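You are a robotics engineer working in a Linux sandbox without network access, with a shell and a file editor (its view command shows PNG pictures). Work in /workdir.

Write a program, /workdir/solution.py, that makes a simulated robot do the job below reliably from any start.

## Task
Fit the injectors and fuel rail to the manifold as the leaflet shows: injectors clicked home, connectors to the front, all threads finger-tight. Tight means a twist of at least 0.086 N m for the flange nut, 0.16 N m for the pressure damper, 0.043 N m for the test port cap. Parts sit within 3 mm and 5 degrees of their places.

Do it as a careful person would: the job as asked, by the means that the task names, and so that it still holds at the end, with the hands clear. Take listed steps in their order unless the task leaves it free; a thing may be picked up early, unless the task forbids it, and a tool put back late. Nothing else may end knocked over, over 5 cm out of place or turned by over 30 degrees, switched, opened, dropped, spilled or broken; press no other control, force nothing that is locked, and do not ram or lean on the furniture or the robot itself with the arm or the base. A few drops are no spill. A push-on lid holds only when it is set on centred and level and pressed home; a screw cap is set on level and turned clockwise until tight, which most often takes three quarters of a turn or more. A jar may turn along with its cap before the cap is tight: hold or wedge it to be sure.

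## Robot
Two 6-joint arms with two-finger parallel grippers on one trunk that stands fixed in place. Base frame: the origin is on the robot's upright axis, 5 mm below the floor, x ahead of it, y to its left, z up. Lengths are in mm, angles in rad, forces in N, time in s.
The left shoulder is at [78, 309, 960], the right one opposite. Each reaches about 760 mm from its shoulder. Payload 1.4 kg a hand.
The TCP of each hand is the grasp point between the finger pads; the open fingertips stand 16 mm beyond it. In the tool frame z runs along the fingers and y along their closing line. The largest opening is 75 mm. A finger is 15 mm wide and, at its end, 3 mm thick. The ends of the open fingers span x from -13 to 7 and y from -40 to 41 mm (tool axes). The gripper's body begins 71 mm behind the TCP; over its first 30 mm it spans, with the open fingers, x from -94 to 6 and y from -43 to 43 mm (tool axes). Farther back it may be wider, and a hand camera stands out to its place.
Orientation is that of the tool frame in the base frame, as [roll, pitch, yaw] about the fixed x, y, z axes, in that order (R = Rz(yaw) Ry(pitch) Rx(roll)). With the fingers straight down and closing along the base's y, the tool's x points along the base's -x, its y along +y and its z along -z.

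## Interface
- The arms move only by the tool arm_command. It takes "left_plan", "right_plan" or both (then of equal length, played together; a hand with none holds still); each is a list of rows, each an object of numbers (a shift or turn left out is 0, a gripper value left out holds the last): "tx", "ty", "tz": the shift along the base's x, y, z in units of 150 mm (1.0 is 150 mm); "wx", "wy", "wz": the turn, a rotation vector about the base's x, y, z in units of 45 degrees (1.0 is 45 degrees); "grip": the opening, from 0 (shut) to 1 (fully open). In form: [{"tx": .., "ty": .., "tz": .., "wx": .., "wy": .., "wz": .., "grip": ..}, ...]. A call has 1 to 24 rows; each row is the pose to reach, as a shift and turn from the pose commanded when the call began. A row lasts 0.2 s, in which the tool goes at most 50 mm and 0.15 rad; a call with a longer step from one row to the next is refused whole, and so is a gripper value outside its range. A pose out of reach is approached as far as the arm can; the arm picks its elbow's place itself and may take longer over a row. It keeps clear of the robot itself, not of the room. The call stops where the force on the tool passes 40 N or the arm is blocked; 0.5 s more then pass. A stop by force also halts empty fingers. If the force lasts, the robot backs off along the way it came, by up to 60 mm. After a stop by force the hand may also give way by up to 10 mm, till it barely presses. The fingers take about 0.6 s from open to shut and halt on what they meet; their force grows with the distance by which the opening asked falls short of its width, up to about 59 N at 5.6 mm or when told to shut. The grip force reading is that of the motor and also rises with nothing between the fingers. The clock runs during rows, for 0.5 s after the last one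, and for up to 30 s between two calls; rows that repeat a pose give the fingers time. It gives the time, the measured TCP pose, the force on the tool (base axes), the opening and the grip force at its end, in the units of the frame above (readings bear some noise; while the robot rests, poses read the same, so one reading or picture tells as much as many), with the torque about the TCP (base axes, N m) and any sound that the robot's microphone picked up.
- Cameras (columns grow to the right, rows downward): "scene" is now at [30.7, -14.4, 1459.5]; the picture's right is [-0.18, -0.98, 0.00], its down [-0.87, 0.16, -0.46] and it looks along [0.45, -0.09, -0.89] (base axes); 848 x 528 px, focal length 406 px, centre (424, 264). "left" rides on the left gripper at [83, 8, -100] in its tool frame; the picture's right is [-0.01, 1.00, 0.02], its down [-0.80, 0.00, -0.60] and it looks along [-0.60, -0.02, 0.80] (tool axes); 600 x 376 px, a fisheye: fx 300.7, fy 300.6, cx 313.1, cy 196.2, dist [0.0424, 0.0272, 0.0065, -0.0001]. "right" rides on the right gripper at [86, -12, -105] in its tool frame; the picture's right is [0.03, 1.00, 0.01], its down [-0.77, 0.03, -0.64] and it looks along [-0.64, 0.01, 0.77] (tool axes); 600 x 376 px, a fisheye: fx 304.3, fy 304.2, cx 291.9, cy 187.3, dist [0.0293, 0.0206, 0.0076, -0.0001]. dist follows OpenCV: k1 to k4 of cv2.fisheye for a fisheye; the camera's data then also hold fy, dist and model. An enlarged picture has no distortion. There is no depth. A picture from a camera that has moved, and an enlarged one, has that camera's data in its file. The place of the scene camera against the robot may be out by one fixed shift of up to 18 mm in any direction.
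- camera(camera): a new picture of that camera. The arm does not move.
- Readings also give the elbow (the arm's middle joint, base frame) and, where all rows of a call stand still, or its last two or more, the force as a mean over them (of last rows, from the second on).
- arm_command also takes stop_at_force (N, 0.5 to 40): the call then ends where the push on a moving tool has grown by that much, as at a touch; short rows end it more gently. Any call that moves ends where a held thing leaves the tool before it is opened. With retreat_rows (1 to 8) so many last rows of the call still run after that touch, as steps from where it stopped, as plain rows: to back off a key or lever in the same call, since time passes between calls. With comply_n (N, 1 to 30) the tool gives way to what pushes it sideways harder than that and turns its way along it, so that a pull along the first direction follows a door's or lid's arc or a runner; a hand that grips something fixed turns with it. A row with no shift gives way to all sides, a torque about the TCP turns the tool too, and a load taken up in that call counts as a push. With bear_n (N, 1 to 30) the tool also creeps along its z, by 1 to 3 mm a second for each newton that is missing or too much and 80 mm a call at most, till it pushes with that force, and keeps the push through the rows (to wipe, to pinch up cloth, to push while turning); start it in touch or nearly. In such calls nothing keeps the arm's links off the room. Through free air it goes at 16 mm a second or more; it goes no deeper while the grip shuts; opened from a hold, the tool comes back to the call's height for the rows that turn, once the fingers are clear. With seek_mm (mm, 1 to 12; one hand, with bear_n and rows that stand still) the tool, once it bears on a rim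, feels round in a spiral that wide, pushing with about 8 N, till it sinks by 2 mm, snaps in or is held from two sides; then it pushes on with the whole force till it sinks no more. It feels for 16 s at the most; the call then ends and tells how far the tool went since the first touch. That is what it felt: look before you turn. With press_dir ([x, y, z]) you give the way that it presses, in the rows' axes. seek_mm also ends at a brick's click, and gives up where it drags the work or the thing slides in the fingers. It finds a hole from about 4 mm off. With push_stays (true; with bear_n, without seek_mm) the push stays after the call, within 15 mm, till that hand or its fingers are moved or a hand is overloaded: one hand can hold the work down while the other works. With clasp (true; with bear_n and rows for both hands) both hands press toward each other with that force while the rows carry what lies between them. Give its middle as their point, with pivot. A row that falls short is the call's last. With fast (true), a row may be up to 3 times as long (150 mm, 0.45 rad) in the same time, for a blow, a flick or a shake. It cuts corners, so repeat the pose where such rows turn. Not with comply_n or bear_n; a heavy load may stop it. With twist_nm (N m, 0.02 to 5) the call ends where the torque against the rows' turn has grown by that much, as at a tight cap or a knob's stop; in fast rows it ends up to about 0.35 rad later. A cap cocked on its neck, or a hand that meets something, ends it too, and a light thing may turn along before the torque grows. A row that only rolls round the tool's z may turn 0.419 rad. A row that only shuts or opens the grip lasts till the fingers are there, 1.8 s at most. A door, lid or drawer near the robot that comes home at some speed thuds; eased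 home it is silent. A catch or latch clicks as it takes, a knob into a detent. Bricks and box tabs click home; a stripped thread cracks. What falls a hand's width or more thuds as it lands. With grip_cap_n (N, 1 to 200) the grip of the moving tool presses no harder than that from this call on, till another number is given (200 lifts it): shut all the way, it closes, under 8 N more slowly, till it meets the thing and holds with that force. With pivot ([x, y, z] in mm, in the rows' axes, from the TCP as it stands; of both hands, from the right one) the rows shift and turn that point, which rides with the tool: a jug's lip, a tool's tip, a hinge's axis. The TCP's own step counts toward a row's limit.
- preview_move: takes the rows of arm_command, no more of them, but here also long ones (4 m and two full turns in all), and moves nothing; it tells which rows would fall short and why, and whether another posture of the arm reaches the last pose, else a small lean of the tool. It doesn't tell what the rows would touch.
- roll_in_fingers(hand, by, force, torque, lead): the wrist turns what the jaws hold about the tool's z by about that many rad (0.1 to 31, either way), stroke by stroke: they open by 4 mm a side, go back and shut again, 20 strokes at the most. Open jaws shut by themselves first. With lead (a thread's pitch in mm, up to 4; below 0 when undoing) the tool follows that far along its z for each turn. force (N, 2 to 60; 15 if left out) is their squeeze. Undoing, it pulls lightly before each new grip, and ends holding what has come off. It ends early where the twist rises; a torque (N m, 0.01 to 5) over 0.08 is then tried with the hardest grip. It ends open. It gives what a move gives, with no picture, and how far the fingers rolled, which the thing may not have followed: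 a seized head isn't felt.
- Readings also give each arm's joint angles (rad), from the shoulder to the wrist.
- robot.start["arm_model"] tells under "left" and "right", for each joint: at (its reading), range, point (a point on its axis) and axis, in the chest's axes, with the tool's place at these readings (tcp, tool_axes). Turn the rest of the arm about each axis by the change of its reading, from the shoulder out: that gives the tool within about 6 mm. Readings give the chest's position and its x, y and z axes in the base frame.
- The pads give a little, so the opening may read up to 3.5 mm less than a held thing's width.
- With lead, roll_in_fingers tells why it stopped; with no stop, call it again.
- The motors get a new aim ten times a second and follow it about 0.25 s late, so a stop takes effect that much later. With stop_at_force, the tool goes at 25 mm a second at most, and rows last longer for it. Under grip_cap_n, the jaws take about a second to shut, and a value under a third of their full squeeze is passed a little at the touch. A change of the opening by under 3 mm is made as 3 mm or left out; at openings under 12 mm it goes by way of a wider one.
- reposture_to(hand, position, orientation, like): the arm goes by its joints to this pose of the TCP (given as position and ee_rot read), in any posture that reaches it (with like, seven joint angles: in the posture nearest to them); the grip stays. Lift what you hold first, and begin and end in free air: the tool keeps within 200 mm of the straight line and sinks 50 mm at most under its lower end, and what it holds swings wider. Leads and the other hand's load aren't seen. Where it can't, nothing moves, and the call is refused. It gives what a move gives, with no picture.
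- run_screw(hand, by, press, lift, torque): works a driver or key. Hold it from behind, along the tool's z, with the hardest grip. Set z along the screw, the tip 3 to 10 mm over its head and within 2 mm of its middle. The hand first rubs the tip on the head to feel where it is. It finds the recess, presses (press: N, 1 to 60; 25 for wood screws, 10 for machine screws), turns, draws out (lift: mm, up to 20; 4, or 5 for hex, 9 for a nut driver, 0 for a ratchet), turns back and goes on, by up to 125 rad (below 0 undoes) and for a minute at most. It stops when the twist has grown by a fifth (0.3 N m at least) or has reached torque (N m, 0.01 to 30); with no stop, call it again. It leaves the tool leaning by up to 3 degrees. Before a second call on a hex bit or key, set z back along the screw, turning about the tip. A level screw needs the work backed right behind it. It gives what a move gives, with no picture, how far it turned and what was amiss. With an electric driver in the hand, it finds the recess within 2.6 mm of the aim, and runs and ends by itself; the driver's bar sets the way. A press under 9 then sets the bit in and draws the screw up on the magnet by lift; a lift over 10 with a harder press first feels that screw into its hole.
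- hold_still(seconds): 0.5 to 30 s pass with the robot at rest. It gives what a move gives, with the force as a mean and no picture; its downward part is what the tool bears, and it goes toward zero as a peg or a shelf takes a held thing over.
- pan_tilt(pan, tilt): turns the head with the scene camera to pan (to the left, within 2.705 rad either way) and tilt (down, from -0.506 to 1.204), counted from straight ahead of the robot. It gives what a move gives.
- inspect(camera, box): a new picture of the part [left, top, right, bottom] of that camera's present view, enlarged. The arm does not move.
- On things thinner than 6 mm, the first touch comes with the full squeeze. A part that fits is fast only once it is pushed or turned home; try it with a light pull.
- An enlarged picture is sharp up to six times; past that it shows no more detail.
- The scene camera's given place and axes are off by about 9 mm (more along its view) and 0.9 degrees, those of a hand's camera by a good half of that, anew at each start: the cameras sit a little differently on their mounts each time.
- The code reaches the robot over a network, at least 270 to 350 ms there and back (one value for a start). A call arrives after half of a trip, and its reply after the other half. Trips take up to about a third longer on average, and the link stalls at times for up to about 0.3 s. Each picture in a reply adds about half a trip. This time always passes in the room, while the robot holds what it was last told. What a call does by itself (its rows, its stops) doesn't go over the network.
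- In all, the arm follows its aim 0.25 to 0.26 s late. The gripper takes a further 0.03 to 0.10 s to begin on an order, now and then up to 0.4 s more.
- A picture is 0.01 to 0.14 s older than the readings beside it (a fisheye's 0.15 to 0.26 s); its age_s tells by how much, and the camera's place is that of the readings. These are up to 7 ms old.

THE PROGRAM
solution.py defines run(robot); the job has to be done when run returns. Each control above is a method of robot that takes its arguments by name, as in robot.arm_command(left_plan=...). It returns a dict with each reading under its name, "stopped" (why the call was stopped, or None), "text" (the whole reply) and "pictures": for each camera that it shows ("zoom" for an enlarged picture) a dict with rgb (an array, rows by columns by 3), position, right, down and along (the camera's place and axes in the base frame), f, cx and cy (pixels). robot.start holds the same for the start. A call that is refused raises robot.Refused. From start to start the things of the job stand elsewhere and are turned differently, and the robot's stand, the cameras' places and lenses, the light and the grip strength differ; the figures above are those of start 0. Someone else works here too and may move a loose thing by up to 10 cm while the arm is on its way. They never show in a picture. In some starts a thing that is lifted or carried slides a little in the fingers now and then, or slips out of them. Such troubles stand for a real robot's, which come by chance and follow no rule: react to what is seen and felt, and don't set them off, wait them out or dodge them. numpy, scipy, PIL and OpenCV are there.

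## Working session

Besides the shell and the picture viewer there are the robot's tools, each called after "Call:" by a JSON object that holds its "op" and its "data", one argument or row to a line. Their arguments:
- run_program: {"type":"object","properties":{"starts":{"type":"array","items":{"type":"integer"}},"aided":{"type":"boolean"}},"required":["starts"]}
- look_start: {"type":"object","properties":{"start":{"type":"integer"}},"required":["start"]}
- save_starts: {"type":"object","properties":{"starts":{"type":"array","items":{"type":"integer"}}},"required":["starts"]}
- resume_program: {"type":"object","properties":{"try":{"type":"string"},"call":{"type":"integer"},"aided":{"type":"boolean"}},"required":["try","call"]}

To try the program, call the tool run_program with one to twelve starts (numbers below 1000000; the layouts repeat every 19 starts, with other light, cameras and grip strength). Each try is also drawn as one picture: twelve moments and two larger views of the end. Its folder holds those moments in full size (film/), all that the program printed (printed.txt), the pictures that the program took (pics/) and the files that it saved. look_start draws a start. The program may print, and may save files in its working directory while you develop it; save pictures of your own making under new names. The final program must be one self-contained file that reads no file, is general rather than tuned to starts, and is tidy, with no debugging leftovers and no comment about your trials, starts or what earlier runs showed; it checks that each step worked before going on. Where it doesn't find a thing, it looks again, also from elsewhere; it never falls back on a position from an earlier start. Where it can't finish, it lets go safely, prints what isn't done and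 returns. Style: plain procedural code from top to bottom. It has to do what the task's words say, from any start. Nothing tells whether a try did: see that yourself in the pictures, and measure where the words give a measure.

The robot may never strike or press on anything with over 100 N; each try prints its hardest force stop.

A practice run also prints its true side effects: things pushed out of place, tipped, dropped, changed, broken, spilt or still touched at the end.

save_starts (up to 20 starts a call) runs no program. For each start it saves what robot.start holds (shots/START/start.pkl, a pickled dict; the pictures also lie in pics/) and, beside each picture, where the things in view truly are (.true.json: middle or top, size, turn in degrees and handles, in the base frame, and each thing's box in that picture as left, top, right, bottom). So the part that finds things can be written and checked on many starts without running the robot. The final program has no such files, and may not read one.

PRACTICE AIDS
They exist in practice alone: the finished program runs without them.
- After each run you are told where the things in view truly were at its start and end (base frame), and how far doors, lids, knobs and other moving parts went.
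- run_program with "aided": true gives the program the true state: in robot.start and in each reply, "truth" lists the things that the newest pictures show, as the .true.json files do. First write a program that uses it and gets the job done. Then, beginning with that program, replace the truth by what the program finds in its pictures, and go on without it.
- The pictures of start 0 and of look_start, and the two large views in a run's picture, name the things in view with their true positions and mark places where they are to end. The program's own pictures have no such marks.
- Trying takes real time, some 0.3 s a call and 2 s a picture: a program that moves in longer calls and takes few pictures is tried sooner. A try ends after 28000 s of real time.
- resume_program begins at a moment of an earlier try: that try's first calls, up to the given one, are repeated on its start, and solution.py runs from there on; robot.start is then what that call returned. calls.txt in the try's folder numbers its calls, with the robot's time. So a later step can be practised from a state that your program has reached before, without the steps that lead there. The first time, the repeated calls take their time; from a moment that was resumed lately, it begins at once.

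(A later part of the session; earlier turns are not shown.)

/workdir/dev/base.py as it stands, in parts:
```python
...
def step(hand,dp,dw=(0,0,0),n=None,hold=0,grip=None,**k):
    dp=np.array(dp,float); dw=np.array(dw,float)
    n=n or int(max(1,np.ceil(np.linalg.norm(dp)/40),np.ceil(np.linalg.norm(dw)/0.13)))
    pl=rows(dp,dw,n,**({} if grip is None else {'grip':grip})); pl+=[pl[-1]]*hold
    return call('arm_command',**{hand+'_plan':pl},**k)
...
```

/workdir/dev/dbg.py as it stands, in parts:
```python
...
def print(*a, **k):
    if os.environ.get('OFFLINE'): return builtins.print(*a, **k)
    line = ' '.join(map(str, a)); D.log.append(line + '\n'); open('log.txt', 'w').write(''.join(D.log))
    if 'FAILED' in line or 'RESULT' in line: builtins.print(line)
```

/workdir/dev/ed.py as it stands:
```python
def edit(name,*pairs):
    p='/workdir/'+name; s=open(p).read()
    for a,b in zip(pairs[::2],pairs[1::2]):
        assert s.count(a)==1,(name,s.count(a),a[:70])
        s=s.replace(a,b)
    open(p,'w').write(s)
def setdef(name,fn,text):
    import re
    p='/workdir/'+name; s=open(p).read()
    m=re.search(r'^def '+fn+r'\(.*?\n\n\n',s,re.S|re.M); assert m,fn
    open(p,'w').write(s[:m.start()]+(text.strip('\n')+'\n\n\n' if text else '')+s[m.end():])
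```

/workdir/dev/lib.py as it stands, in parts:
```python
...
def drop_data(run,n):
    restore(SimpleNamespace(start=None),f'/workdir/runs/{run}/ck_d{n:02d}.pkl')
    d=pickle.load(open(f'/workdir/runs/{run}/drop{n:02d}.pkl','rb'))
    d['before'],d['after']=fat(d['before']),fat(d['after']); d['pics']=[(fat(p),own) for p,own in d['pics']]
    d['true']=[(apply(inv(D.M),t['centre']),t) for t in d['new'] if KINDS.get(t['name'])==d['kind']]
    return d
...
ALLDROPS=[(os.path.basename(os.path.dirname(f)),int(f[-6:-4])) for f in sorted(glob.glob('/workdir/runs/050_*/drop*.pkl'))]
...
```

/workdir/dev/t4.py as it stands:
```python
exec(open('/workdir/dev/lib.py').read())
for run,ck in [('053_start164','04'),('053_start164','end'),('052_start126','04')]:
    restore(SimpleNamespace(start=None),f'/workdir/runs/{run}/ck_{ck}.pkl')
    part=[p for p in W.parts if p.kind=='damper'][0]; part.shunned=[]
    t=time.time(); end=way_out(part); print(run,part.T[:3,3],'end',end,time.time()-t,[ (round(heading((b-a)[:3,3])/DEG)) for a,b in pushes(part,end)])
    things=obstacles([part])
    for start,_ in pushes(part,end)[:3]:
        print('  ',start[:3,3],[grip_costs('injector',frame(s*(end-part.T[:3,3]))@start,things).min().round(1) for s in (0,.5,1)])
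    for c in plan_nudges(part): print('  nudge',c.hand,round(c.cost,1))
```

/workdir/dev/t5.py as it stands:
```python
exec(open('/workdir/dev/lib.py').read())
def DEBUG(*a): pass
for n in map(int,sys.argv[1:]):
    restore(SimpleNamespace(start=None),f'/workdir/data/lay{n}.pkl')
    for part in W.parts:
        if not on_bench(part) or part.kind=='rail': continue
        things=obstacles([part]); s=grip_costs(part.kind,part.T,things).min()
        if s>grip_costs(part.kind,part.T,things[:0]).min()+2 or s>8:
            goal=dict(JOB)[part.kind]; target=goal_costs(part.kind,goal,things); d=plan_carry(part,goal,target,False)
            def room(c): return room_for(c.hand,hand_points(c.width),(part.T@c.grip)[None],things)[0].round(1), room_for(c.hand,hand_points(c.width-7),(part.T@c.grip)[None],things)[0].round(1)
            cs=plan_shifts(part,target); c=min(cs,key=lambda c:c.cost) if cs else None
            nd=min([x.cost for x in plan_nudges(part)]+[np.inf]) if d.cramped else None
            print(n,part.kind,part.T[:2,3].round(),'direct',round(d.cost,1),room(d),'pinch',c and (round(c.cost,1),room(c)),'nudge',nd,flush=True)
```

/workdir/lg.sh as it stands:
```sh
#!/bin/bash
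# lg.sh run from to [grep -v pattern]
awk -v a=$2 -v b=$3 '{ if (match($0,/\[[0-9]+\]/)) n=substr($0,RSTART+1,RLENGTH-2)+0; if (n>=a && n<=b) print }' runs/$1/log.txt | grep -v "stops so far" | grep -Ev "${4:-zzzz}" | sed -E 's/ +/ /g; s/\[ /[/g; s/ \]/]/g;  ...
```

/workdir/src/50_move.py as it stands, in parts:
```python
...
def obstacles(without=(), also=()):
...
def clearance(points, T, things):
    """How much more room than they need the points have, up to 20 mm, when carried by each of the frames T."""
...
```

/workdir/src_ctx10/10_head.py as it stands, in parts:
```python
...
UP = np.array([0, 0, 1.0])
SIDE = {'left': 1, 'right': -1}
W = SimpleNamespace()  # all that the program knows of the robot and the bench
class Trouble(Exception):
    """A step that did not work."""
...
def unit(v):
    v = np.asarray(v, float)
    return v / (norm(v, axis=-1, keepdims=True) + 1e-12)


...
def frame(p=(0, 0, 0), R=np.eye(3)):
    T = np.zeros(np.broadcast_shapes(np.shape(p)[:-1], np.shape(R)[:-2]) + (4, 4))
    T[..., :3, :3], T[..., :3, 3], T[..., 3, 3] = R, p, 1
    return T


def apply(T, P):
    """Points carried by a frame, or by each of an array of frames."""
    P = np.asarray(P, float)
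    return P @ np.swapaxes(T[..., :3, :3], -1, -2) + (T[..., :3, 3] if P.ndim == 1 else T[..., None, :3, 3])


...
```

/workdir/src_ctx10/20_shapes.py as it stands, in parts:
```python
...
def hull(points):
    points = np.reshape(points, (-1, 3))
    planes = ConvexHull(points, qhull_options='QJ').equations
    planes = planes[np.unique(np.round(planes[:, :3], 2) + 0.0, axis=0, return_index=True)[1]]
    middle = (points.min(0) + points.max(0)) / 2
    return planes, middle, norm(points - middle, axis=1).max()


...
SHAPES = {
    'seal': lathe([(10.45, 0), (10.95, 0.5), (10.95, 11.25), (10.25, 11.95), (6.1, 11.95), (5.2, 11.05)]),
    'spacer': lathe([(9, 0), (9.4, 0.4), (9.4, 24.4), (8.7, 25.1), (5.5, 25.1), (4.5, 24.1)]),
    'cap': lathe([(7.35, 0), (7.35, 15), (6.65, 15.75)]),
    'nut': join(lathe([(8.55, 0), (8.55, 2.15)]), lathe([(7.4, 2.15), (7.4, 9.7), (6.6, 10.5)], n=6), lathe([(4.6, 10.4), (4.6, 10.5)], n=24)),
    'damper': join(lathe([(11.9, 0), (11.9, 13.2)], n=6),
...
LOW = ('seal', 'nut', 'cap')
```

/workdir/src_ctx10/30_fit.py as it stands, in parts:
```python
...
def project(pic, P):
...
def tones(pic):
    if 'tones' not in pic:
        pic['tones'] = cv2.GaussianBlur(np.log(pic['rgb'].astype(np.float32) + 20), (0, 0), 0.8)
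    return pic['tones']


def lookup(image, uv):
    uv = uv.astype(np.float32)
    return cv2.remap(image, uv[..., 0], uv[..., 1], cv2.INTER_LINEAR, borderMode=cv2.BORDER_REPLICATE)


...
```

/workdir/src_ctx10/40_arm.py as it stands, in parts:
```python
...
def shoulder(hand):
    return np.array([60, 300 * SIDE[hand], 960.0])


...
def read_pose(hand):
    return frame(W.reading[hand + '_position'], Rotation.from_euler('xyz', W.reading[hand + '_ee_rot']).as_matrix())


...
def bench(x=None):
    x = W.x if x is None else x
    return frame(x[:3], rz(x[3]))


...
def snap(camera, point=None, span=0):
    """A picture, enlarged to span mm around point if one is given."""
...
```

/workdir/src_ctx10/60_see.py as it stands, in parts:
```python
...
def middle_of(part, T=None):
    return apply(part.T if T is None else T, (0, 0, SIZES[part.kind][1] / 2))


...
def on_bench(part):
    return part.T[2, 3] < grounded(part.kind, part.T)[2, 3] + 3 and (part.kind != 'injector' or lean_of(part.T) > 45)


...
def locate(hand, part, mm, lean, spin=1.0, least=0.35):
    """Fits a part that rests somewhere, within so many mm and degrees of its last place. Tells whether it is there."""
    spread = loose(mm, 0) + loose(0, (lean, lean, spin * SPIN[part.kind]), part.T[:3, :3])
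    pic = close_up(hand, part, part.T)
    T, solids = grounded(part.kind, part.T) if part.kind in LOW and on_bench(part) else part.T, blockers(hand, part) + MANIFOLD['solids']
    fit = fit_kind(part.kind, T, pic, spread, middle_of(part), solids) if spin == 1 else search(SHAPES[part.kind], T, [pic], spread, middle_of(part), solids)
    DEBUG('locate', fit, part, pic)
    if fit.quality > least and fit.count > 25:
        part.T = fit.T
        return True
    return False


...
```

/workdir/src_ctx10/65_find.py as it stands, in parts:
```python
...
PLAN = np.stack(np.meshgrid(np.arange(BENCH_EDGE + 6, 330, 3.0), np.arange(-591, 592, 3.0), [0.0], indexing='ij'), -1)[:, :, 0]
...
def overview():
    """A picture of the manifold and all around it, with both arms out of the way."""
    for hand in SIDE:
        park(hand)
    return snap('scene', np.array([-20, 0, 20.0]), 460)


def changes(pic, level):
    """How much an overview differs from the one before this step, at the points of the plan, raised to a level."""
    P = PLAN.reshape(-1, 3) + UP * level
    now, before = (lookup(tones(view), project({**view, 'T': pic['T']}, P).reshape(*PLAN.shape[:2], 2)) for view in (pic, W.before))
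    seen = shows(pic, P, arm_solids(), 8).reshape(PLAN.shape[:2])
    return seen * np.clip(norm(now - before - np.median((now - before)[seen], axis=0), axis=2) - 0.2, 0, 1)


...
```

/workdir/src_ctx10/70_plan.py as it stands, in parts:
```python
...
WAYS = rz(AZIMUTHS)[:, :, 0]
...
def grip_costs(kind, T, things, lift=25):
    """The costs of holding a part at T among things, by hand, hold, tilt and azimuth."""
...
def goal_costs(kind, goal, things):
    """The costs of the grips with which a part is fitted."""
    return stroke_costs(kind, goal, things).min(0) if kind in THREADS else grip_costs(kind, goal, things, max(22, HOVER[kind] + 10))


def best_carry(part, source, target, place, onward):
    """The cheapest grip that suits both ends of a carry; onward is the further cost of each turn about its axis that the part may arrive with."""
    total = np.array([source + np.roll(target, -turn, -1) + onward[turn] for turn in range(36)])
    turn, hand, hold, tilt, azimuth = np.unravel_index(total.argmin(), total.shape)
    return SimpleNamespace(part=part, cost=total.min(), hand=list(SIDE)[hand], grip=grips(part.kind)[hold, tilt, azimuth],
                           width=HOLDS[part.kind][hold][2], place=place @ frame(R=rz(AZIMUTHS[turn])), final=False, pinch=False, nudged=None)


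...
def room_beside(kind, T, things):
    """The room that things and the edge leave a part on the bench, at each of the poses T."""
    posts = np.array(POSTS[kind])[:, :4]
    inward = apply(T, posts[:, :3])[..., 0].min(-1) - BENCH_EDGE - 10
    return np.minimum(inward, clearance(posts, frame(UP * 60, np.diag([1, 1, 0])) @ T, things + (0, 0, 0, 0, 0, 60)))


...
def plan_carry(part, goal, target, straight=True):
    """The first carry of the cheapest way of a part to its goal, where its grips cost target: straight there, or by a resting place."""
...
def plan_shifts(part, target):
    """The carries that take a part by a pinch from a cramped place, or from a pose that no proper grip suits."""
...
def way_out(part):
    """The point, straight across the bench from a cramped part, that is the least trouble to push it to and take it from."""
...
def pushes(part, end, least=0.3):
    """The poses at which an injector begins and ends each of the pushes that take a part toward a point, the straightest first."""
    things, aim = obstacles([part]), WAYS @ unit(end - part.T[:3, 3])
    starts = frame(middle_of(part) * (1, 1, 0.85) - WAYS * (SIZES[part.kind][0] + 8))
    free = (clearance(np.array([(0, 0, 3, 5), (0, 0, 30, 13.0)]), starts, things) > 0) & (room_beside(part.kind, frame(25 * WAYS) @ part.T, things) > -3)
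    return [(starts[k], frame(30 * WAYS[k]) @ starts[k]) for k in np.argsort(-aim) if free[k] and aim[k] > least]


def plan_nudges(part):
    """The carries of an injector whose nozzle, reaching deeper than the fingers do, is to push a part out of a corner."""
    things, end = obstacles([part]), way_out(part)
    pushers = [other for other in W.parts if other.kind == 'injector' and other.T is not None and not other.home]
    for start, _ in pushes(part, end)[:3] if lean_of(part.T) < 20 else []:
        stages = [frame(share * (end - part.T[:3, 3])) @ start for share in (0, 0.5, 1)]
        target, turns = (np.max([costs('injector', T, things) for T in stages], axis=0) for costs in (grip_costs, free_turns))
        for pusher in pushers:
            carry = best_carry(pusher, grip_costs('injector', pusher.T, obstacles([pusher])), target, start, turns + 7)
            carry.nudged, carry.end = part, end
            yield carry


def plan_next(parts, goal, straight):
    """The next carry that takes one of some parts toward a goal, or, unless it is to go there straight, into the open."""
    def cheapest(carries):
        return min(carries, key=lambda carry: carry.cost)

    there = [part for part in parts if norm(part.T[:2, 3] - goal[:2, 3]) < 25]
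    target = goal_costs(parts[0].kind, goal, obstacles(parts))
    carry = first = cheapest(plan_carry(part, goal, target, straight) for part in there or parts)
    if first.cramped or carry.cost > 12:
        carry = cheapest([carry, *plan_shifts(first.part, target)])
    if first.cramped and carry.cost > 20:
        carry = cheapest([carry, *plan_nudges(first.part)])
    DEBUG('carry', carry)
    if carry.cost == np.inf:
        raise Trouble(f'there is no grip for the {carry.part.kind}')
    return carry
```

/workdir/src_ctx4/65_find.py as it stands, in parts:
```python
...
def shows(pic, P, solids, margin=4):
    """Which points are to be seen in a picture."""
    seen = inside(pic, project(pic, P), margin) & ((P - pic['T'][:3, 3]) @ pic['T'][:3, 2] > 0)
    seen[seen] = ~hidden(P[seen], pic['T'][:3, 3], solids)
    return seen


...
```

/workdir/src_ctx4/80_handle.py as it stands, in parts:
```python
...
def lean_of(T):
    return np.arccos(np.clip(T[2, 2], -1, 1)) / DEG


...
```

```bash
cd /workdir; n=$(grep "TROUBLE the nut is not between" runs/053_start154/log.txt | head -1 | sed -E 's/^\[([0-9]+)\].*/\1/'); ./lg.sh 053_start154 $((n-14)) $((n+60)) | cut -c1-150; cat dev/r2.py; cat src/30_fit*
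```

```text
 [550] locate nut o98 q=0.6 n=438 [-0.5 -0.6 0.8 -0.0 -0.0 -2.3] [52.7 -363.3 0.9]
[553] bear 4 {} pad [53.6 -363.6 5.6] F [-5.7 1.7 5.6] w 26.7 g 0.0
[553] FEEL 1.2 dF 4.2 at [48.7 -362.5]
 [557] locate nut o99 q=0.5 n=418 [0.6 1.5 -0.5 -0.0 0.0 -0.1] [53.3 -361.8 0.3]
[561] shut pad [53.2 -360.9 8.8] F [0.2 -0.7 -0.8] w 12.2 g 36.7
[563] stopped: stopped in row 13 (right hand): the held thing left the tool
Trouble: the arm was stopped on its way
[563] TROUBLE the arm was stopped on its way ['fit_part:1942', 'bring:1905', 'set_down:1783', 'travel:872', 'swing_to:855']
Trouble: the nut is not between the fingers
[563] TROUBLE the nut is not between the fingers ['check_grip:1605', 'lose:1578']
 [573] identify nut o100 score=0.4 q=0.5 share=1.0 [65.9 -171.5 18.8] axis [-0.0 -0.0 -1.]
 [595] identify nut o101 score=0.3 q=0.3 share=0.8 [237.4 -164.1 6.3] axis [-0.3 0.6 0.7]
 [622] identify nut o102 score=0.3 q=0.3 share=0.8 [243.6 -152.0 12.4] axis [0.0 -0.5 -0.8]
exec(open('/workdir/dev/lib.py').read())
def arm_solids(): return []
def DEBUG(*a): pass
ims=[];res={}
for run,n in ALLDROPS[int(sys.argv[1])::2]:
    d=drop_data(run,n); W.before=d['before']; kind=d['kind']
    if kind=='rail' or not d['true']: continue
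    sp=np.array([s for s in changed_spots(kind,d['after'])]).reshape(-1,3)
    p,t=d['true'][0]; out=f"{run[9:]}/{n} {kind} n={len(sp)} true {p.round().astype(int)} tilt {t.get('tilt')}"
    if len(sp):
        k=norm(sp-p,axis=1).argmin(); out+=f" rank {k} err {(sp[k]-p).round().astype(int)}"
        for pic,own in d['pics'] if norm(sp[k]-p)<45 else []:
            t0=time.time(); fit=identify(kind,pic,sp[k],own+scenery(),True)
            c=apply(fit.T,(8 if kind=='injector' else 0,0,SIZES[kind][1]/2)); out+=f" | s {fit.score:.2f} sh {fit.share:.1f} {(c-p).round().astype(int)} {lean_of(fit.T):.0f} {time.time()-t0:.0f}s"
            im=drawn(pic,moved(SHAPES[kind],fit.T),spacing=2); cv2.putText(im,f'{run[9:]}/{n}',(5,25),0,.8,(0,255,255),2); cv2.imwrite(f'/tmp/p_{run[9:]}_{n}_{len(ims)}.jpg',im); ims.append(im)
            if fit.score>res.get((run,n),(0,))[0]: res[run,n]=fit.score,fit.T
    if d['pics'] or (abs(p[1])<300 and p[2]>0 and (not len(sp) or norm(sp[k]-p)>8)): print(out.replace('  ',' '))
pickle.dump(res,open(f'/workdir/data/perched{sys.argv[1]}.pkl','wb'))
# ---------------------------------------------------------------- fitting shapes to pictures

def project(pic, P):
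    x, y, z = apply(inv(pic['T']), np.atleast_2d(P)).T
    if 'dist' in pic:
        r = np.hypot(x, y) + 1e-9
        t = np.arctan2(r, z)
        s = t * (1 + sum(k * t ** (2 * i + 2) for i, k in enumerate(pic['dist']))) / r
    else:
        s = 1 / np.maximum(z, 1e-3)
    return np.c_[pic['cx'] + pic['f'] * s * x, pic['cy'] + pic.get('fy', pic['f']) * s * y]


def rays(pic, uv):
    x, y = ((np.atleast_2d(uv) - [pic['cx'], pic['cy']]) / [pic['f'], pic.get('fy', pic['f'])]).T
    z = np.ones_like(x)
    if 'dist' in pic:
        t = r = np.hypot(x, y) + 1e-9
        for _ in range(10):
            t = r / (1 + sum(k * t ** (2 * i + 2) for i, k in enumerate(pic['dist'])))
        z = r / np.tan(t)
    return unit(np.c_[x, y, z]) @ pic['T'][:3, :3].T


def inside(pic, uv, margin=4):
    return np.all((uv > margin) & (uv < np.array(pic['rgb'].shape[1::-1]) - 1 - margin), axis=1)


def hidden(P, eye, solids):
    """Which points have a solid between them and the eye."""
    length = norm(eye - P, axis=1)
    way = (eye - P) / length[:, None]
    out = np.zeros(len(P), bool)
    for planes, middle, size in solids:
        to = middle - P
        along = (to * way).sum(1)
        i = np.flatnonzero(~out & ((to ** 2).sum(1) - along ** 2 < size ** 2) & (along > -size))
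        if len(i):
            height = P[i] @ planes[:, :3].T + planes[:, 3] + 0.25
            rate = way[i] @ planes[:, :3].T
            t = -height / np.where(abs(rate) < 1e-9, 1e-9, rate)
            enter = np.maximum(np.where(rate <= -1e-9, t, -1e9).max(1), 0.8)
            out[i] = enter < np.minimum(np.where(rate > -1e-9, t, 1e9).min(1), length[i])
    return out


def shows(pic, P, solids, margin=4):
    """Which points are to be seen in a picture."""
    seen = inside(pic, project(pic, P), margin) & ((P - pic['T'][:3, 3]) @ pic['T'][:3, 2] > 0)
    seen[seen] = ~hidden(P[seen], pic['T'][:3, 3], solids)
    return seen


def outline(shape, pic, blockers=(), spacing=4.0):
    """Points and tangents on those edges of a shape that the picture shows, a few pixels apart."""
    a, b, n1, n2 = shape['edges'].transpose(1, 0, 2)
    eye = pic['T'][:3, 3]
    view = unit(eye - (a + b) / 2)
    f1, f2 = (n1 * view).sum(1), (n2 * view).sum(1)
    i = np.flatnonzero((f1 * f2 < 0) | (((n1 * n2).sum(1) < 0.87) & (np.maximum(f1, f2) > 0)))
    pixels = norm(unit(a[i] - eye) - unit(b[i] - eye), axis=1) * pic['f']
    ends = np.cumsum(pixels)
    marks = np.arange(spacing / 2, ends[-1] if len(i) else 0, spacing)
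    k = np.searchsorted(ends, marks)
    share, i = 1 - (ends[k] - marks) / pixels[k], i[k]
    P = a[i] + share[:, None] * (b[i] - a[i])
    keep = np.flatnonzero(inside(pic, project(pic, P)) & ((P - eye) @ pic['T'][:3, 2] > 5))
    keep = keep[~hidden(P[keep], eye, shape['solids'] + list(blockers))]
    return P[keep], unit(b - a)[i[keep]]


def tones(pic):
    if 'tones' not in pic:
        pic['tones'] = cv2.GaussianBlur(np.log(pic['rgb'].astype(np.float32) + 20), (0, 0), 0.8)
    return pic['tones']


def lookup(image, uv):
    uv = uv.astype(np.float32)
    return cv2.remap(image, uv[..., 0], uv[..., 1], cv2.INTER_LINEAR, borderMode=cv2.BORDER_REPLICATE)


def linearise(pic, P, tangent, pivot):
    """Pixels, edge normals, and the pixels' rates of change with a shift and a turn about pivot."""
    uv = project(pic, P)
    D = np.stack([(project(pic, P + 0.01 * e) - uv) / 0.01 for e in np.eye(3)], 2)
    t = unit(np.einsum('nij,nj->ni', D, tangent))
    return uv, np.c_[-t[:, 1], t[:, 0]], np.concatenate([D, np.cross((P - pivot)[:, None], D)], 2)


def edge_peaks(pic, uv, normal, reach):
    """Offsets and strengths of the picture's edges across each edge point of a shape."""
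    d = np.arange(-reach - 2, reach + 3)
    side = np.c_[normal[:, 1], -normal[:, 0]]
    strips = [lookup(tones(pic), uv[:, None] + d[:, None] * normal[:, None] + s * side[:, None]) for s in (-1.5, 0, 1.5)]
    mean = sum(strips) / 3
    across = norm(mean[:, 2:] - mean[:, :-2], axis=2) / 2
    along = norm(strips[2] - strips[0], axis=2)[:, 2:-2] / 3
    low, mid, high = across[:, :-2], across[:, 1:-1], across[:, 2:]
    peak = (mid > low) & (mid >= high)
    offset = d[2:-2] + peak * (high - low) / (2 * np.maximum(2 * mid - low - high, 1e-6))
    return offset, peak * mid ** 2 / (mid ** 2 + 0.04 ** 2 + 6 * along ** 2)


def refine(shape, T, pics, prior, pivot, blockers=(), x=np.zeros(6)):
    """Fits the pose T of a shape to the edges in pictures. prior is the root of the covariance of its shift and turn about pivot."""
    for width in (3, 2, 1.3, 0.9):
        placed = moved(shape, twist(prior @ x, pivot) @ T)
        found = []
        for pic in pics:
            P, tangent = outline(placed, pic, blockers)
            if len(P):
                uv, normal, rate = linearise(pic, P, tangent, pivot + (prior @ x)[:3])
                found.append((np.einsum('ni,nij->nj', normal, rate) @ prior, *edge_peaks(pic, uv, normal, int(3 * width + 1))))
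        if not found:
            return SimpleNamespace(T=T, quality=0.0, count=0, x=0 * x, spread=prior @ prior.T)
        J, offset, strength = map(np.concatenate, zip(*found))
        step = 0 * x
        for _ in range(8):
            near = strength * np.exp(-0.5 * ((offset - (J @ step)[:, None]) / width) ** 2)
            weight = 1 / (near.sum(1) + 0.25) / (3 * width) ** 2
            normal = J.T @ (J * (weight * near.sum(1))[:, None]) + np.eye(6)
            step = np.linalg.solve(normal, J.T @ (weight * (near * offset).sum(1)) - x)
        x = x + step
    return SimpleNamespace(T=twist(prior @ x, pivot) @ T, quality=near.max(1).mean(), count=len(near), x=x, spread=prior @ inv(normal) @ prior.T)


def edge_maps(pic, shrink):
    """Edge strength in eight directions, in the picture made smaller by shrink."""
    key = ('maps', shrink)
    if key not in pic:
        small = cv2.GaussianBlur(cv2.resize(tones(pic), None, fx=1 / shrink, fy=1 / shrink, interpolation=cv2.INTER_AREA), (0, 0), 0.5)
        gx, gy = cv2.Sobel(small, -1, 1, 0) / 8, cv2.Sobel(small, -1, 0, 1) / 8
        xx, yy, xy = (gx * gx).sum(2), (gy * gy).sum(2), (gx * gy).sum(2)
        maps = []
        for a in np.arange(8) * np.pi / 8:
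            across = xx * np.cos(a) ** 2 + yy * np.sin(a) ** 2 + xy * np.sin(2 * a)
            m = (across / (across + 0.05 ** 2 + 6 * (xx + yy - across))).astype(np.float32)
            maps.append(cv2.GaussianBlur(m, (0, 0), 0.8) - 0.6 * cv2.GaussianBlur(m, (0, 0), 4))
        pic[key] = np.array(maps)
    return pic[key]


def search(shape, T, pics, prior, pivot, blockers=(), tries=3):
    """As refine, from a rough guess: samples poses, narrows them down from coarse to fine and refines the best few."""
    random = np.random.default_rng(0)
    placed, views = moved(shape, T), []
    for pic in pics:
        P, tangent = outline(placed, pic, blockers)
        if len(P) > 5:
            few = random.permutation(len(P))[:100 * tries]
            uv, normal, rate = linearise(pic, P[few], tangent[few], pivot)
            views.append((pic, uv, np.round(heading(normal.T) * 8 / np.pi).astype(int) % 8, rate @ prior))
    if not views:
        return refine(shape, T, pics, prior, pivot, blockers)
    rates = np.concatenate([view[3].reshape(-1, 6) for view in views])
    power, axes = np.linalg.eigh(2 * rates.T @ rates / len(rates))
    pixels = np.sqrt(np.maximum(power, 1e-9))
    X = random.normal(size=(1000 * tries, 6))
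    for shrink in [s for s in (8, 4, 4, 2, 2, 1, 1) if s <= max(1, pixels.max() / 3)]:
        score = -0.004 * (X ** 2).sum(1)
        for pic, uv, turn, rate in views:
            maps = edge_maps(pic, shrink)
            at = (((uv + 0.5).astype(np.float32) + (X @ rate.reshape(-1, 6).T).astype(np.float32).reshape(len(X), -1, 2)) / shrink).astype(int)
            score += maps[turn, np.clip(at[..., 1], 0, maps.shape[1] - 1), np.clip(at[..., 0], 0, maps.shape[2] - 1)].mean(1) / len(views)
        X, kept = X[np.argsort(-score)[:400]], []
        while len(X) and len(kept) < 25:
            kept.append(X[0])
            X = X[norm((X - X[0]) @ axes * pixels, axis=1) > 1.2 * shrink]
        kept = np.array(kept)
        scatter = (random.normal(size=(500 * tries, 6)) * np.minimum(0.7 * shrink / pixels, 0.5)) @ axes.T
        X = np.r_[kept, kept[(random.random(len(scatter)) ** 2 * len(kept)).astype(int)] + scatter]
    starts = [kept[0]]
    for x in kept:
        if len(starts) < tries and norm((np.array(starts) - x) @ axes * pixels, axis=1).min() > 4:
            starts.append(x)
    return max([refine(shape, T, pics, prior, pivot, blockers, x) for x in starts], key=lambda fit: fit.quality)


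def in_line(solids, eye, point, radius):
    """Those solids that may hide something within a radius of a point."""
    def apart(middle):
        along = np.clip((middle - point) @ unit(eye - point), 0, norm(eye - point))
        return norm(middle - point - along * unit(eye - point))
    return [solid for solid in solids if apart(solid[1]) < solid[2] + radius]


def plug_turn(T, pic, blockers):
    """The turn about its axis that takes the connector of an injector at T to where the picture has its edges and its black hood."""
    eye, middle = pic['T'][:3, 3], apply(T, UP * 45)
    scale, blockers = pic['f'] / norm(middle - eye), in_line(blockers, eye, middle, 32)
    shrink = max(1, round(scale / 2))
    maps, turns, scores = edge_maps(pic, shrink), np.arange(-180, 180, 3) * DEG, []
    hood = apply(PLUG_FRAME, [(x, y, z) for x in (19, 22.5, 26) for y in (-6, -2, 2, 6) for z in (-3, 3)])
    for turn in turns:
        pose = T @ frame(R=rz(turn))
        shape = moved({**SHAPES['injector'], 'edges': PLUG['edges']}, pose)
        P, tangent = outline(shape, pic, blockers, scale)
        uv, normal, _ = linearise(pic, P, tangent, middle)
        u, v = np.minimum((uv + 0.5) / shrink, np.array(maps.shape[:0:-1]) - 1).astype(int).T
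        edges = (maps[np.round(heading(normal.T) * 8 / np.pi).astype(int) % 8, v, u] - 0.03).sum()
        P = apply(pose, hood)
        u, v = project(pic, P[shows(pic, P, blockers + shape['solids'][2:])]).round().astype(int).T
        black = np.clip((4.45 - tones(pic)[v, u].max(-1)) / 0.2, -1, 1).sum()
        scores.append(edges + black / 4 - min(3, abs(turn) / (3 * DEG)) + 10 * min(0, P[:, 2].min() + 3))
    return turns[np.argmax(scores)]


def fit_kind(kind, T, pic, prior, pivot, blockers, tries=3):
    """As search, for a part of a kind. An injector may be turned any way about its axis."""
    fit = search(SHAPES[kind], T, [pic], prior, pivot, blockers, tries)
    turn = plug_turn(fit.T, pic, blockers) if kind == 'injector' and fit.count else 0
    return search(SHAPES[kind], T @ frame(R=rz(turn)), [pic], prior, pivot, blockers, tries) if abs(turn) > 4 * DEG else fit


def loose(mm, degrees, R=np.eye(3)):
    """A prior of so many mm and degrees along and about the axes R."""
    return np.kron(np.eye(2), R) @ np.diag(np.r_[np.ones(3) * mm, np.ones(3) * degrees * DEG])
```

```bash
cd /workdir; ./lg.sh 053_start154 623 1400 "stroke|learn|hover|held|bear|stopped|CHECK|locate" | cut -c1-140 | head -40; grep -E "^\[[0-9]+\] nut " runs/053_start154/log.txt
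```

```text
 [635] identify nut o103 score=0.4 q=0.4 share=0.9 [273.1 184.2 12.9] axis [-0.6 0.0 -0.7]
 [638] identify nut o104 score=0.3 q=0.3 share=1.0 [265.7 182.1 6.6] axis [0.5 -0.0 0.8]
 [642] identify nut o105 score=0.3 q=0.3 share=1.0 [-86.5 -54.8 7.6] axis [0.8 -0.4 0.1]
 [652] identify nut o106 score=0.4 q=0.5 share=0.9 [9.9 401.3 5.3] axis [0.0 -0.1 0.9]
[652] PLAN nut [9.9 401.3 5.3] -> [-100. 320. 0.] left cost 3.8 width 27 tilts 16 24 az -58 0 RELAY real 1296
[656] PLAN nut [12.7 395.2 3.5] -> [-100. 320. 0.] left cost 5.1 width 27 tilts 27 28 az -58 0 RELAY real 1305
[664] FEEL -1.2 dF 7.1 at [11.8 395.1]
[670] shut pad [14.6 390.4 9.7] F [-1.7 -0.6 -0.5] w 11.9 g 38.5
[685] PLAN nut [-98.4 320.1 0.1] -> [38. 88. 134.6] right cost 1.5 width 27 tilts 36 36 az 61 90 final real 1338
[694] FEEL 0.3 dF 4.3 at [-101.8 314.5]
[702] shut pad [-100.8 322.6 10.1] F [-1.1 -2.6 0.7] w 12.2 g 38.6
[838] finish pad [39.4 89.1 145.2] F [-3.1 -3.6 -1.7] w 13.0 g 42.9
[842] PLAN nut [13.8 391.4 0.0] -> [-150. 120. 0.] left cost 2.2 width 27 tilts 8 8 az 3 -60 RELAY real 1584
Trouble: the nut is no longer where it was
[845] TROUBLE the nut is no longer where it was ['fit_part:1942', 'bring:1899', 'look_again:1595', 'lose:1578']
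Trouble: no nut is to be found
[907] TROUBLE no nut is to be found ['fit_part:1941']
 [930] identify nut o128 score=0.5 q=0.5 share=0.6 [253.6 -63.5 14.5] axis [-0.5 0.0 -0.8]
Trouble: no nut is to be found
[974] TROUBLE no nut is to be found ['fit_part:1941']
 [995] identify nut o129 score=0.3 q=0.4 share=0.7 [268.0 141.3 12.7] axis [-0.6 0.0 -0.7]
 [998] identify nut o130 score=0.4 q=0.4 share=1.0 [254.6 145.8 8.6] axis [0.4 -0.0 0.9]
Trouble: no nut is to be found
[1047] TROUBLE no nut is to be found ['fit_part:1941']
 [1062] identify nut o131 score=0.4 q=0.5 share=0.9 [-76.7 261.9 5.3] axis [-0.0 -0.5 0.8]
 [1071] identify nut o132 score=0.6 q=0.6 share=0.1 [70.6 217.3 5.5] axis [-0.9 0.0 0.3]
 [1087] identify nut o133 score=0.5 q=0.5 share=0.2 [288.9 258.2 11.6] axis [0.4 0.8 -0.2]
 [1099] identify nut o134 score=0.5 q=0.5 share=1.0 [-79.3 264.4 4.4] axis [-0.0 -0.4 0.8]
 [1106] identify nut o135 score=0.4 q=0.4 share=1.0 [117.6 234. 13.5] axis [-0.2 -0.5 -0.8]
Trouble: no nut is to be found
[1135] TROUBLE no nut is to be found ['fit_part:1941']
 [1141] identify nut o136 score=0.4 q=0.4 share=0.9 [-19.4 134.7 95.3] axis [-1. 0. -0.0]
[1141] PLAN nut [-19.4 134.7 95.3] -> [-150. 160. 0.] left cost 5.7 width 27 tilts 59 32 az -0 -120 RELAY real 2061
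Trouble: the nut is no longer where it was
[1145] TROUBLE the nut is no longer where it was ['fit_part:1942', 'bring:1899', 'look_again:1595', 'lose:1578']
Giving up: a step went wrong too often
Not fitted: nut, cap, damper
[1147] END seal [0.3 43.5 48.5] TRUE [0.3 44.0] foot 48 yaw 45
[1147] END seal [-0.6 132.2 48.1] TRUE [-0.4 132.6] foot 48 yaw -109
[1147] END seal [-0.3 -44.3 47.9] TRUE [0.9 -43.4] foot 48 yaw -23
[69] nut [  53.27 -362.77    0.03] 0 yaw -9 TRUE [  56.35 -363.12] foot 0 yaw 19
[69] nut [ 13.8  391.47   0.05] 0 yaw 3 TRUE [ 12.98 392.22] foot 0 yaw 93
```

```bash
cd /workdir; for d in runs/04[2-9]* runs/053*; do [ -f $d/log.txt ] || continue; grep -q XDROP $d/log.txt && continue; grep -A3 "left the tool" $d/log.txt | grep -E "left the tool|TROUBLE" | tr '\n' ' ' | sed -E "s/stopped: stopped in//g; s/the held thing left the tool//g; s/'//g; s/:[0-9]+//g; s/TROUBLE//g; s/fit_part, bring, //g" | cut -c1-230 | sed "s|^|${d#runs/} |" | grep .; done; grep -l "not between the fingers" runs/04[2-9]*/log.txt runs/053*/log.txt runs/051*/printed.txt | wc -l; grep -c "Trouble" runs/051*/printed.txt | tr '\n' ' '; grep -h "Trouble" runs/051*/printed.txt | sort | uniq -c
```

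```text
042_start60 [863]  row 10 (right hand): ; the commanded pose is now the measured one [863]  the arm was stopped on its way [set_down, travel, swing_to] 
042_start62 [344]  row 8 (right hand): ; the commanded pose is now the measured one [344]  the arm was stopped on its way [set_down, travel, swing_to] 
042_start66 [924]  row 5 (right hand): ; the commanded pose is now the measured one [924]  the arm was stopped on its way [set_down, travel, swing_to] 
042_start75 [833]  row 5 (right hand): ; the commanded pose is now the measured one [833]  the arm was stopped on its way [set_down, travel, swing_to] 
043_start86 [526]  row 20 (left hand): ; the commanded pose is now the measured one 
043_start88 [1066]  row 7 (right hand): ; the commanded pose is now the measured one 
043_start90 [471]  row 1 (left hand): ; the commanded pose is now the measured one [471]  the arm was stopped on its way [set_down, travel, swing_to] [694]  row 8 (right hand): ; the commanded pose is now the measured one [694]  the arm was s
048_start85 [156]  row 2 (right hand): ; the commanded pose is now the measured one 
049_start85 [631]  row 2 (right hand): ; the commanded pose is now the measured one 
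053_start152 [300]  row 12 (left hand): ; the commanded pose is now the measured one [300]  the arm was stopped on its way [fetch_early, bring, nudge, find_again, look_closely, face, travel, swing_to] 
053_start154 [563]  row 13 (right hand): ; the commanded pose is now the measured one [563]  the arm was stopped on its way [set_down, travel, swing_to] 
053_start158 [627]  row 7 (right hand): ; the commanded pose is now the measured one 
053_start160 [961]  row 7 (right hand): ; the commanded pose is now the measured one 
053_start164 [266]  row 1 (right hand): ; the commanded pose is now the measured one [268]  the fingers did not get a proper hold of the damper [fetch_early, bring, take_hold] [306]  row 1 (right hand): ; the commanded pose is now the measured
053_start166 [718]  row 7 (right hand): ; the commanded pose is now the measured one 
053_start167 [324]  row 2 (left hand): ; the commanded pose is now the measured one [324]  the injector is not between the fingers [set_down, lift, check_grip, lose] 
053_start170 [1076]  row 7 (right hand): ; the commanded pose is now the measured one 
11
runs/051_start107/printed.txt:2 runs/051_start108/printed.txt:0 runs/051_start109/printed.txt:0 runs/051_start110/printed.txt:0 runs/051_start111/printed.txt:11 runs/051_start112/printed.txt:1 runs/051_start113/printed.txt:6 runs/051_start115/printed.txt:1 runs/051_start116/printed.txt:1 runs/051_start117/printed.txt:0 runs/051_start118/printed.txt:0 runs/051_start119/printed.txt:1       1 Trouble: no nut is to be found
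      1 Trouble: the fingers did not get a proper hold of the nut
      1 Trouble: the hand was stopped short of the cap
      1 Trouble: the hand was stopped short of the nut
      2 Trouble: the nut did not stay where it was put
      2 Trouble: the nut does not go into its place
      2 Trouble: the nut had to be laid down
      1 Trouble: the nut is no longer where it was
      1 Trouble: the nut is not between the fingers
      3 Trouble: the nut is not to be seen on its thread
      5 Trouble: the seal does not sit right
      1 Trouble: the seal is no longer where it was
      2 Trouble: there is nowhere to put the nut
```

```bash
cd /workdir; ./lg.sh 053_start158 624 630; ./lg.sh 053_start160 959 964;  ./lg.sh 053_start170 1074 1079
```

```text
[626] stopped: stopped in row 2 (right hand): the torque grew by the amount asked
[626] stroke 17 from 48 turned 2 pad [37.1 87.0 144.7] F [-4.6 -1.8 0.6] w 12.2 g 31.3
[627] stopped: stopped in row 7 (right hand): the held thing left the tool
[627] finish pad [37.6 87.6 147.6] F [0.3 -0.0 1.3] w 0.0 g 5.0
[629] CHECKPOINT 12 real 1125
[960] stopped: stopped in row 2 (right hand): the torque grew by the amount asked
[960] stroke 17 from 48 turned 3 pad [38.2 -87.0 145.4] F [0.9 0.7 1.] w 11.8 g 40.5
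[961] stopped: stopped in row 7 (right hand): the held thing left the tool
[961] finish pad [40.5 -86.7 146.6] F [1.3 -0.3 0.4] w 0.0 g 24.7
[963] CHECKPOINT 13 real 1726
[1075] stopped: stopped in row 2 (right hand): the torque grew by the amount asked
[1075] stroke 17 from 47 turned 3 pad [38.8 -88.6 145.7] F [-2.8 -0.3 -0.6] w 11.9 g 34.7
[1076] stopped: stopped in row 7 (right hand): the held thing left the tool
[1076] finish pad [40.8 -89.4 148.9] F [0.2 -0.7 0.6] w 0.0 g 12.0
[1078] CHECKPOINT 13 real 1923
```

```bash
cd /workdir; python - <<'E'
exec(open('/workdir/dev/ed.py').read())
setdef('src/70_plan.py','way_out','''def way_out(part):
    """The shift, straight across the bench, that is the least trouble to give a cramped part, to take it from there."""
    things, best = obstacles([part]), (np.inf, np.zeros(3))
    shifts = np.arange(20, 201, 20)[:, None, None] * WAYS
    for shift in shifts[np.logical_and.accumulate(slides(part, shifts, things, 1))]:
        T, far = frame(middle_of(part) * (1, 1, 0) + shift), norm(shift) / 40
        if far + grip_costs(part.kind, T, None).min() < best[0] and pushes(part, shift, 0.6):
            best = min(best, (far + grip_costs(part.kind, T, things).min(), shift), key=lambda entry: entry[0])
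    return best[1]
''')
E
grep -n "way_out\|pushes(\|\.end\b" src/*.py
```

```text
src/70_plan.py:203:def way_out(part):
src/70_plan.py:209:        if far + grip_costs(part.kind, T, None).min() < best[0] and pushes(part, shift, 0.6):
src/70_plan.py:214:def pushes(part, end, least=0.3):
src/70_plan.py:224:    things, end = obstacles([part]), way_out(part)
src/70_plan.py:226:    for start, _ in pushes(part, end)[:3] if lean_of(part.T) < 20 else []:
src/70_plan.py:231:            carry.nudged, carry.end = part, end
src/80_handle.py:277:    things, options = obstacles([carry.nudged]), np.reshape(pushes(carry.nudged, carry.end), (-1, 1, 2, 4, 4))
src/80_handle.py:299:        if norm(middle_of(part)[:2] - carry.end[:2]) < 15 or abs(part.T[2, 2]) < 0.9:
```

```bash
cd /workdir; python - <<'E'
exec(open('/workdir/dev/ed.py').read())
setdef('src/70_plan.py','way_out','''def slides(part, shifts, things, slack):
    """Whether a part has about as much room as it needs, or as it has now, after each of some shifts across the bench."""
    return room_beside(part.kind, frame(shifts) @ part.T, things) > min(0, room_beside(part.kind, part.T, things)) - slack


def way_out(part):
    """The point, straight across the bench from a cramped part, that is the least trouble to push it to and take it from."""
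    things, here, shifts = obstacles([part]), middle_of(part) * (1, 1, 0), np.arange(20, 201, 20)[:, None, None] * WAYS
    like, best = part.kind if lean_of(part.T) < 20 else 'seal', (np.inf, here)
    for end in here + shifts[np.logical_and.accumulate(slides(part, shifts, things, 1))]:
        far = norm(end - here) / 40
        if far + grip_costs(like, frame(end), None).min() < best[0] and pushes(part, end, 0.6):
            best = min(best, (far + grip_costs(like, frame(end), things).min(), end), key=lambda entry: entry[0])
    return best[1]
''')
setdef('src/70_plan.py','pushes','''def pushes(part, end, least=0.3):
    """The poses at which an injector begins and ends each of the pushes that take a part toward a point, the straightest first."""
    things, middle, P = obstacles([part]), middle_of(part), apply(part.T, SHAPES[part.kind]['edges'][:, 0])
    aim, behind = WAYS @ unit((end - middle) * (1, 1, 0)), (WAYS @ (middle - P).T).max(1, keepdims=True) + 8
    starts = frame(np.r_[middle[:2], max(0.85 * middle[2], P[:, 2].max() - 16)] - WAYS * behind)
    free = (clearance(np.array([(0, 0, 3, 5), (0, 0, 30, 13.0)]), starts, things) > 0) & slides(part, 25 * WAYS, things, 3)
    return [(starts[k], frame(30 * WAYS[k]) @ starts[k]) for k in np.argsort(-aim) if free[k] and aim[k] > least]
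''')
setdef('src/70_plan.py','plan_nudges','''def plan_nudges(part):
    """The carries of an injector whose nozzle, reaching deeper than the fingers do, is to push a part out of a corner."""
    things, end = obstacles([part]), way_out(part)
    pushers = [other for other in W.parts if other.kind == 'injector' and other is not part and other.T is not None and not other.home]
    for start, _ in pushes(part, end)[:3]:
        stages = [frame(share * (end - middle_of(part)) * (1, 1, 0)) @ start for share in (0, 0.5, 1)]
        target, turns = (np.max([costs('injector', T, things) for T in stages], axis=0) for costs in (grip_costs, free_turns))
        for pusher in pushers:
            carry = best_carry(pusher, grip_costs('injector', pusher.T, obstacles([pusher])), target, start, turns + 4)
            carry.nudged, carry.end = part, end
            yield carry
''')
setdef('src/70_plan.py','plan_next','''def plan_next(parts, goal, straight):
    """The next carry that takes one of some parts, those on the left first, toward a goal or, unless it is to go there straight, into the open."""
    def cheapest(carries):
        return min(carries, key=lambda carry: carry.cost)

    there = [part for part in parts if norm(part.T[:2, 3] - goal[:2, 3]) < 25]
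    target = goal_costs(parts[0].kind, goal, obstacles(parts))
    carry = min((plan_carry(part, goal, target, straight) for part in there or parts), key=lambda carry: carry.cost - carry.part.T[1, 3] / 100)
    part = carry.part
    if carry.cramped or carry.cost > 12:
        carry = cheapest([carry, *plan_shifts(part, target)])
    if on_bench(part) and part.kind != 'rail' and carry.cost > (12 if lean_of(part.T) < 20 else 18):
        carry = cheapest([carry, *plan_nudges(part)])
    DEBUG('carry', carry)
    if carry.cost > 35:
        raise Trouble(f'there is no grip for the {part.kind}')
    return carry
''')
edit('src/80_handle.py'," < 15 or abs(part.T[2, 2]) < 0.9:"," < 15:")
edit('src/60_see.py',"if part.kind in LOW and on_bench(part) else part.T","if part.kind not in ('injector', 'rail') and on_bench(part) else part.T")
E
sed -i 's/frame(s\*(end-part.T\[:3,3\]))/frame(s*(end-part.T[:3,3])*(1,1,0))/' dev/t4.py; python dev/t4.py | grep -v "left inf"
```

```text
053_start164 [ 128.01 -123.51   -0.75] end [ 148.57 -179.9     0.  ] 6.000409126281738 [-70, -80, -90]
   [118.62 -97.62  20.67] [np.float64(1.6), np.float64(1.6), np.float64(1.6)]
   [123.26 -96.38  20.67] [np.float64(1.6), np.float64(1.6), np.float64(1.6)]
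   [128.05 -95.96  20.67] [np.float64(1.6), np.float64(1.6), np.float64(1.6)]
  nudge right 10.5
  nudge right 10.5
  nudge right 10.5
053_start164 [ 119.8  -102.53   -3.01] end [ 147.31 -177.61    0.  ] 4.803087472915649 [-90]
   [119.95 -74.81  18.53] [np.float64(1.6), np.float64(1.6), np.float64(1.6)]
052_start126 [ 129.93 -122.98   -0.69] end [ 140.34 -182.05    0.  ] 5.610356569290161 [-80, -90, -70, -60]
   [125.12 -95.78  20.72] [np.float64(1.6), np.float64(1.6), np.float64(1.6)]
   [129.92 -95.36  20.72] [np.float64(1.7), np.float64(1.6), np.float64(1.6)]
   [120.48 -97.02  20.72] [np.float64(1.6), np.float64(1.6), np.float64(1.5)]
  nudge right 10.6
  nudge right 10.6
  nudge left 10.5
  nudge left 10.4
  nudge left 10.4
  nudge right 10.6
```

```bash
cd /workdir; python - <<'E'
exec(open('/workdir/dev/ed.py').read())
edit('src/70_plan.py','''    for start, _ in pushes(part, end)[:3]:
        stages = [frame(share * (end - middle_of(part)) * (1, 1, 0)) @ start for share in (0, 0.5, 1)]
        target, turns = (np.max([costs('injector', T, things) for T in stages], axis=0) for costs in (grip_costs, free_turns))
        for pusher in pushers:
            carry = best_carry(pusher, grip_costs('injector', pusher.T, obstacles([pusher])), target, start, turns + 4)
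''','''    for start, stop in pushes(part, end)[:3]:
        target, turns = (np.maximum(costs('injector', start, things), costs('injector', stop, things)) for costs in (grip_costs, free_turns))
        last = grip_costs('injector', frame((end - middle_of(part)) * (1, 1, 0)) @ start, things).min(-1, keepdims=True)
        for pusher in pushers:
            carry = best_carry(pusher, grip_costs('injector', pusher.T, obstacles([pusher])), np.maximum(target, last), start, turns + 4)
''')
E
python dev/t4.py | grep -v "left inf\|float"; python dev/t5.py 0 10 12 | sed -E 's/np.float(32|64)//g'
```

```text
053_start164 [ 128.01 -123.51   -0.75] end [ 148.57 -179.9     0.  ] 6.062501430511475 [-70, -80, -90]
  nudge left 10.1
  nudge left 10.0
  nudge left 9.8
  nudge left 9.9
  nudge left 9.8
  nudge left 9.8
  nudge left 9.6
  nudge left 9.7
  nudge right 10.5
053_start164 [ 119.8  -102.53   -3.01] end [ 147.31 -177.61    0.  ] 4.72612452507019 [-90]
  nudge left 10.9
  nudge left 10.4
  nudge left 10.3
  nudge left 10.3
052_start126 [ 129.93 -122.98   -0.69] end [ 140.34 -182.05    0.  ] 5.6235878467559814 [-80, -90, -70, -60]
  nudge left 9.8
  nudge left 9.7
  nudge left 9.6
  nudge left 9.6
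  nudge right 10.6
  nudge left 10.5
  nudge left 10.4
  nudge left 10.4
  nudge left 9.5
  nudge left 9.5
  nudge left 9.3
  nudge left 9.3
0 spacer [136.  47.] direct inf ((-16.4), (-16.4)) pinch ((39.7), ((-7.1), (-7.0))) nudge 6.6288390137550515
10 spacer [ 120. -118.] direct inf ((-20.9), (-20.9)) pinch ((31.4), ((-5.4), (-6.5))) nudge 6.557245267110355
12 damper [ 130. -122.] direct inf ((-16.1), (-13.5)) pinch ((13.1), ((0.0), (-0.9))) nudge 9.03838537160215
12 cap [155.  22.] direct 7.3 ((-0.5), (-1.4)) pinch ((7.5), ((1.2), (1.2))) nudge 5.998483322970204
```

```bash
cd /workdir; python - <<'E'
exec(open('/workdir/dev/ed.py').read())
setdef('src/65_find.py','arm_solids','''def robot_solids():
    """Rough solids around the trunk and both arms."""
    cube = np.array([(x, y, z) for x in (-1, 1) for y in (-1, 1) for z in (-1, 1)])
    clouds = [(42, 0, 873) + cube * (112, 415, 20)]
    for hand in SIDE:
        chain = [shoulder(hand) - UP * 60, shoulder(hand), W.reading[hand + '_elbow'], *apply(read_pose(hand), [(-44, 0, -220), (-20, 0, -30)])]
        clouds += [np.r_[a + 50 * cube, b + 50 * cube] for a, b in zip(chain, chain[1:])]
    return [hull(apply(inv(bench()), cloud)) for cloud in clouds]
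''')
s=open('src/65_find.py').read().replace('arm_solids','robot_solids'); open('src/65_find.py','w').write(s)
edit('src/65_find.py',"    return snap('scene', np.array([-20, 0, 20.0]), 460)\n","    return {**snap('scene', np.array([-20, 0, 20.0]), 460), 'robot': robot_solids()}\n")
setdef('src/65_find.py','changes','''def changes(points):
    """How much the last overview differs, at some points, from the one before this step."""
    P = np.concatenate([PLAN, np.resize(points, PLAN.shape)])
    now, before = (lookup(tones(view), project({**view, 'T': W.after['T']}, P.reshape(-1, 3)).reshape(*P.shape[:2], 2)) for view in (W.after, W.before))
    seen = shows(W.after, P.reshape(-1, 3), W.after['robot'], 8).reshape(P.shape[:2])
    return seen * np.clip(norm(now - before - np.median((now - before)[seen], axis=0), axis=2) - 0.2, 0, 1)
''')
E
cat > dev/t6.py <<'E'
exec(open('/workdir/dev/lib.py').read())
for run,n in ALLDROPS[::6]:
    d=drop_data(run,n); a,b=d['before'],d['after']
    P=PLAN.reshape(-1,3); seen=shows(b,P,[],8)
    now,before=(lookup(tones(v),project({**v,'T':b['T']},P).reshape(*PLAN.shape[:2],2)).reshape(-1,3) for v in (b,a))
    print(run,n,np.median((now-before)[seen],axis=0).round(3),(np.median(tones(b),axis=(0,1))-np.median(tones(a),axis=(0,1))).round(3),(tones(b).mean((0,1))-tones(a).mean((0,1))).round(3),a['cx']-b['cx'])
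E
python dev/t6.py; grep -l arm_solids dev/*.py src/*.py
```

```text
050_start100 1 [0. 0. 0.] [0. 0. 0.] [0. 0. 0.] 0.0
050_start100 7 [0. 0. 0.] [0. 0. 0.] [-0.  0.  0.] 0.0
050_start101 5 [0. 0. 0.] [0. 0. 0.] [0. 0. 0.] 0.0
050_start102 3 [0. 0. 0.] [0. 0. 0.] [0. 0. 0.] 0.0
050_start103 2 [-0. -0. -0.] [-0. -0. -0.] [-0. -0. -0.] 0.0
050_start103 8 [0. 0. 0.] [0.01 0.01 0.01] [0.01 0.01 0.01] 0.0
050_start104 6 [0. 0. 0.] [0. 0. 0.] [0. 0. 0.] 0.0
050_start105 4 [0. 0. 0.] [0. 0. 0.] [0. 0. 0.] 0.0
050_start106 1 [0. 0. 0.] [-0.  0.  0.] [ 0.  0. -0.] 0.0
050_start106 7 [0. 0. 0.] [0. 0. 0.] [ 0.  0. -0.] 0.0
050_start95 4 [0. 0. 0.] [-0. -0.  0.] [-0. -0.  0.] 0.0
050_start96 4 [0. 0. 0.] [0.01 0.01 0.01] [0.01 0.01 0.01] 0.0
050_start97 1 [0. 0. 0.] [0. 0. 0.] [0. 0. 0.] 0.0
050_start97 7 [0. 0. 0.] [0. 0. 0.] [0. 0. 0.] 0.0
050_start98 5 [ 0. -0.  0.] [0. 0. 0.] [-0.  0. -0.] 0.0
050_start99 2 [ 0. -0. -0.] [-0. -0. -0.] [-0. -0. -0.] 0.0
050_start99 8 [0. 0. 0.] [0.01 0.01 0.  ] [0.02 0.01 0.01] 0.0
dev/final_v1.py
dev/q2.py
dev/r2.py
dev/r4.py
dev/s2.py
```

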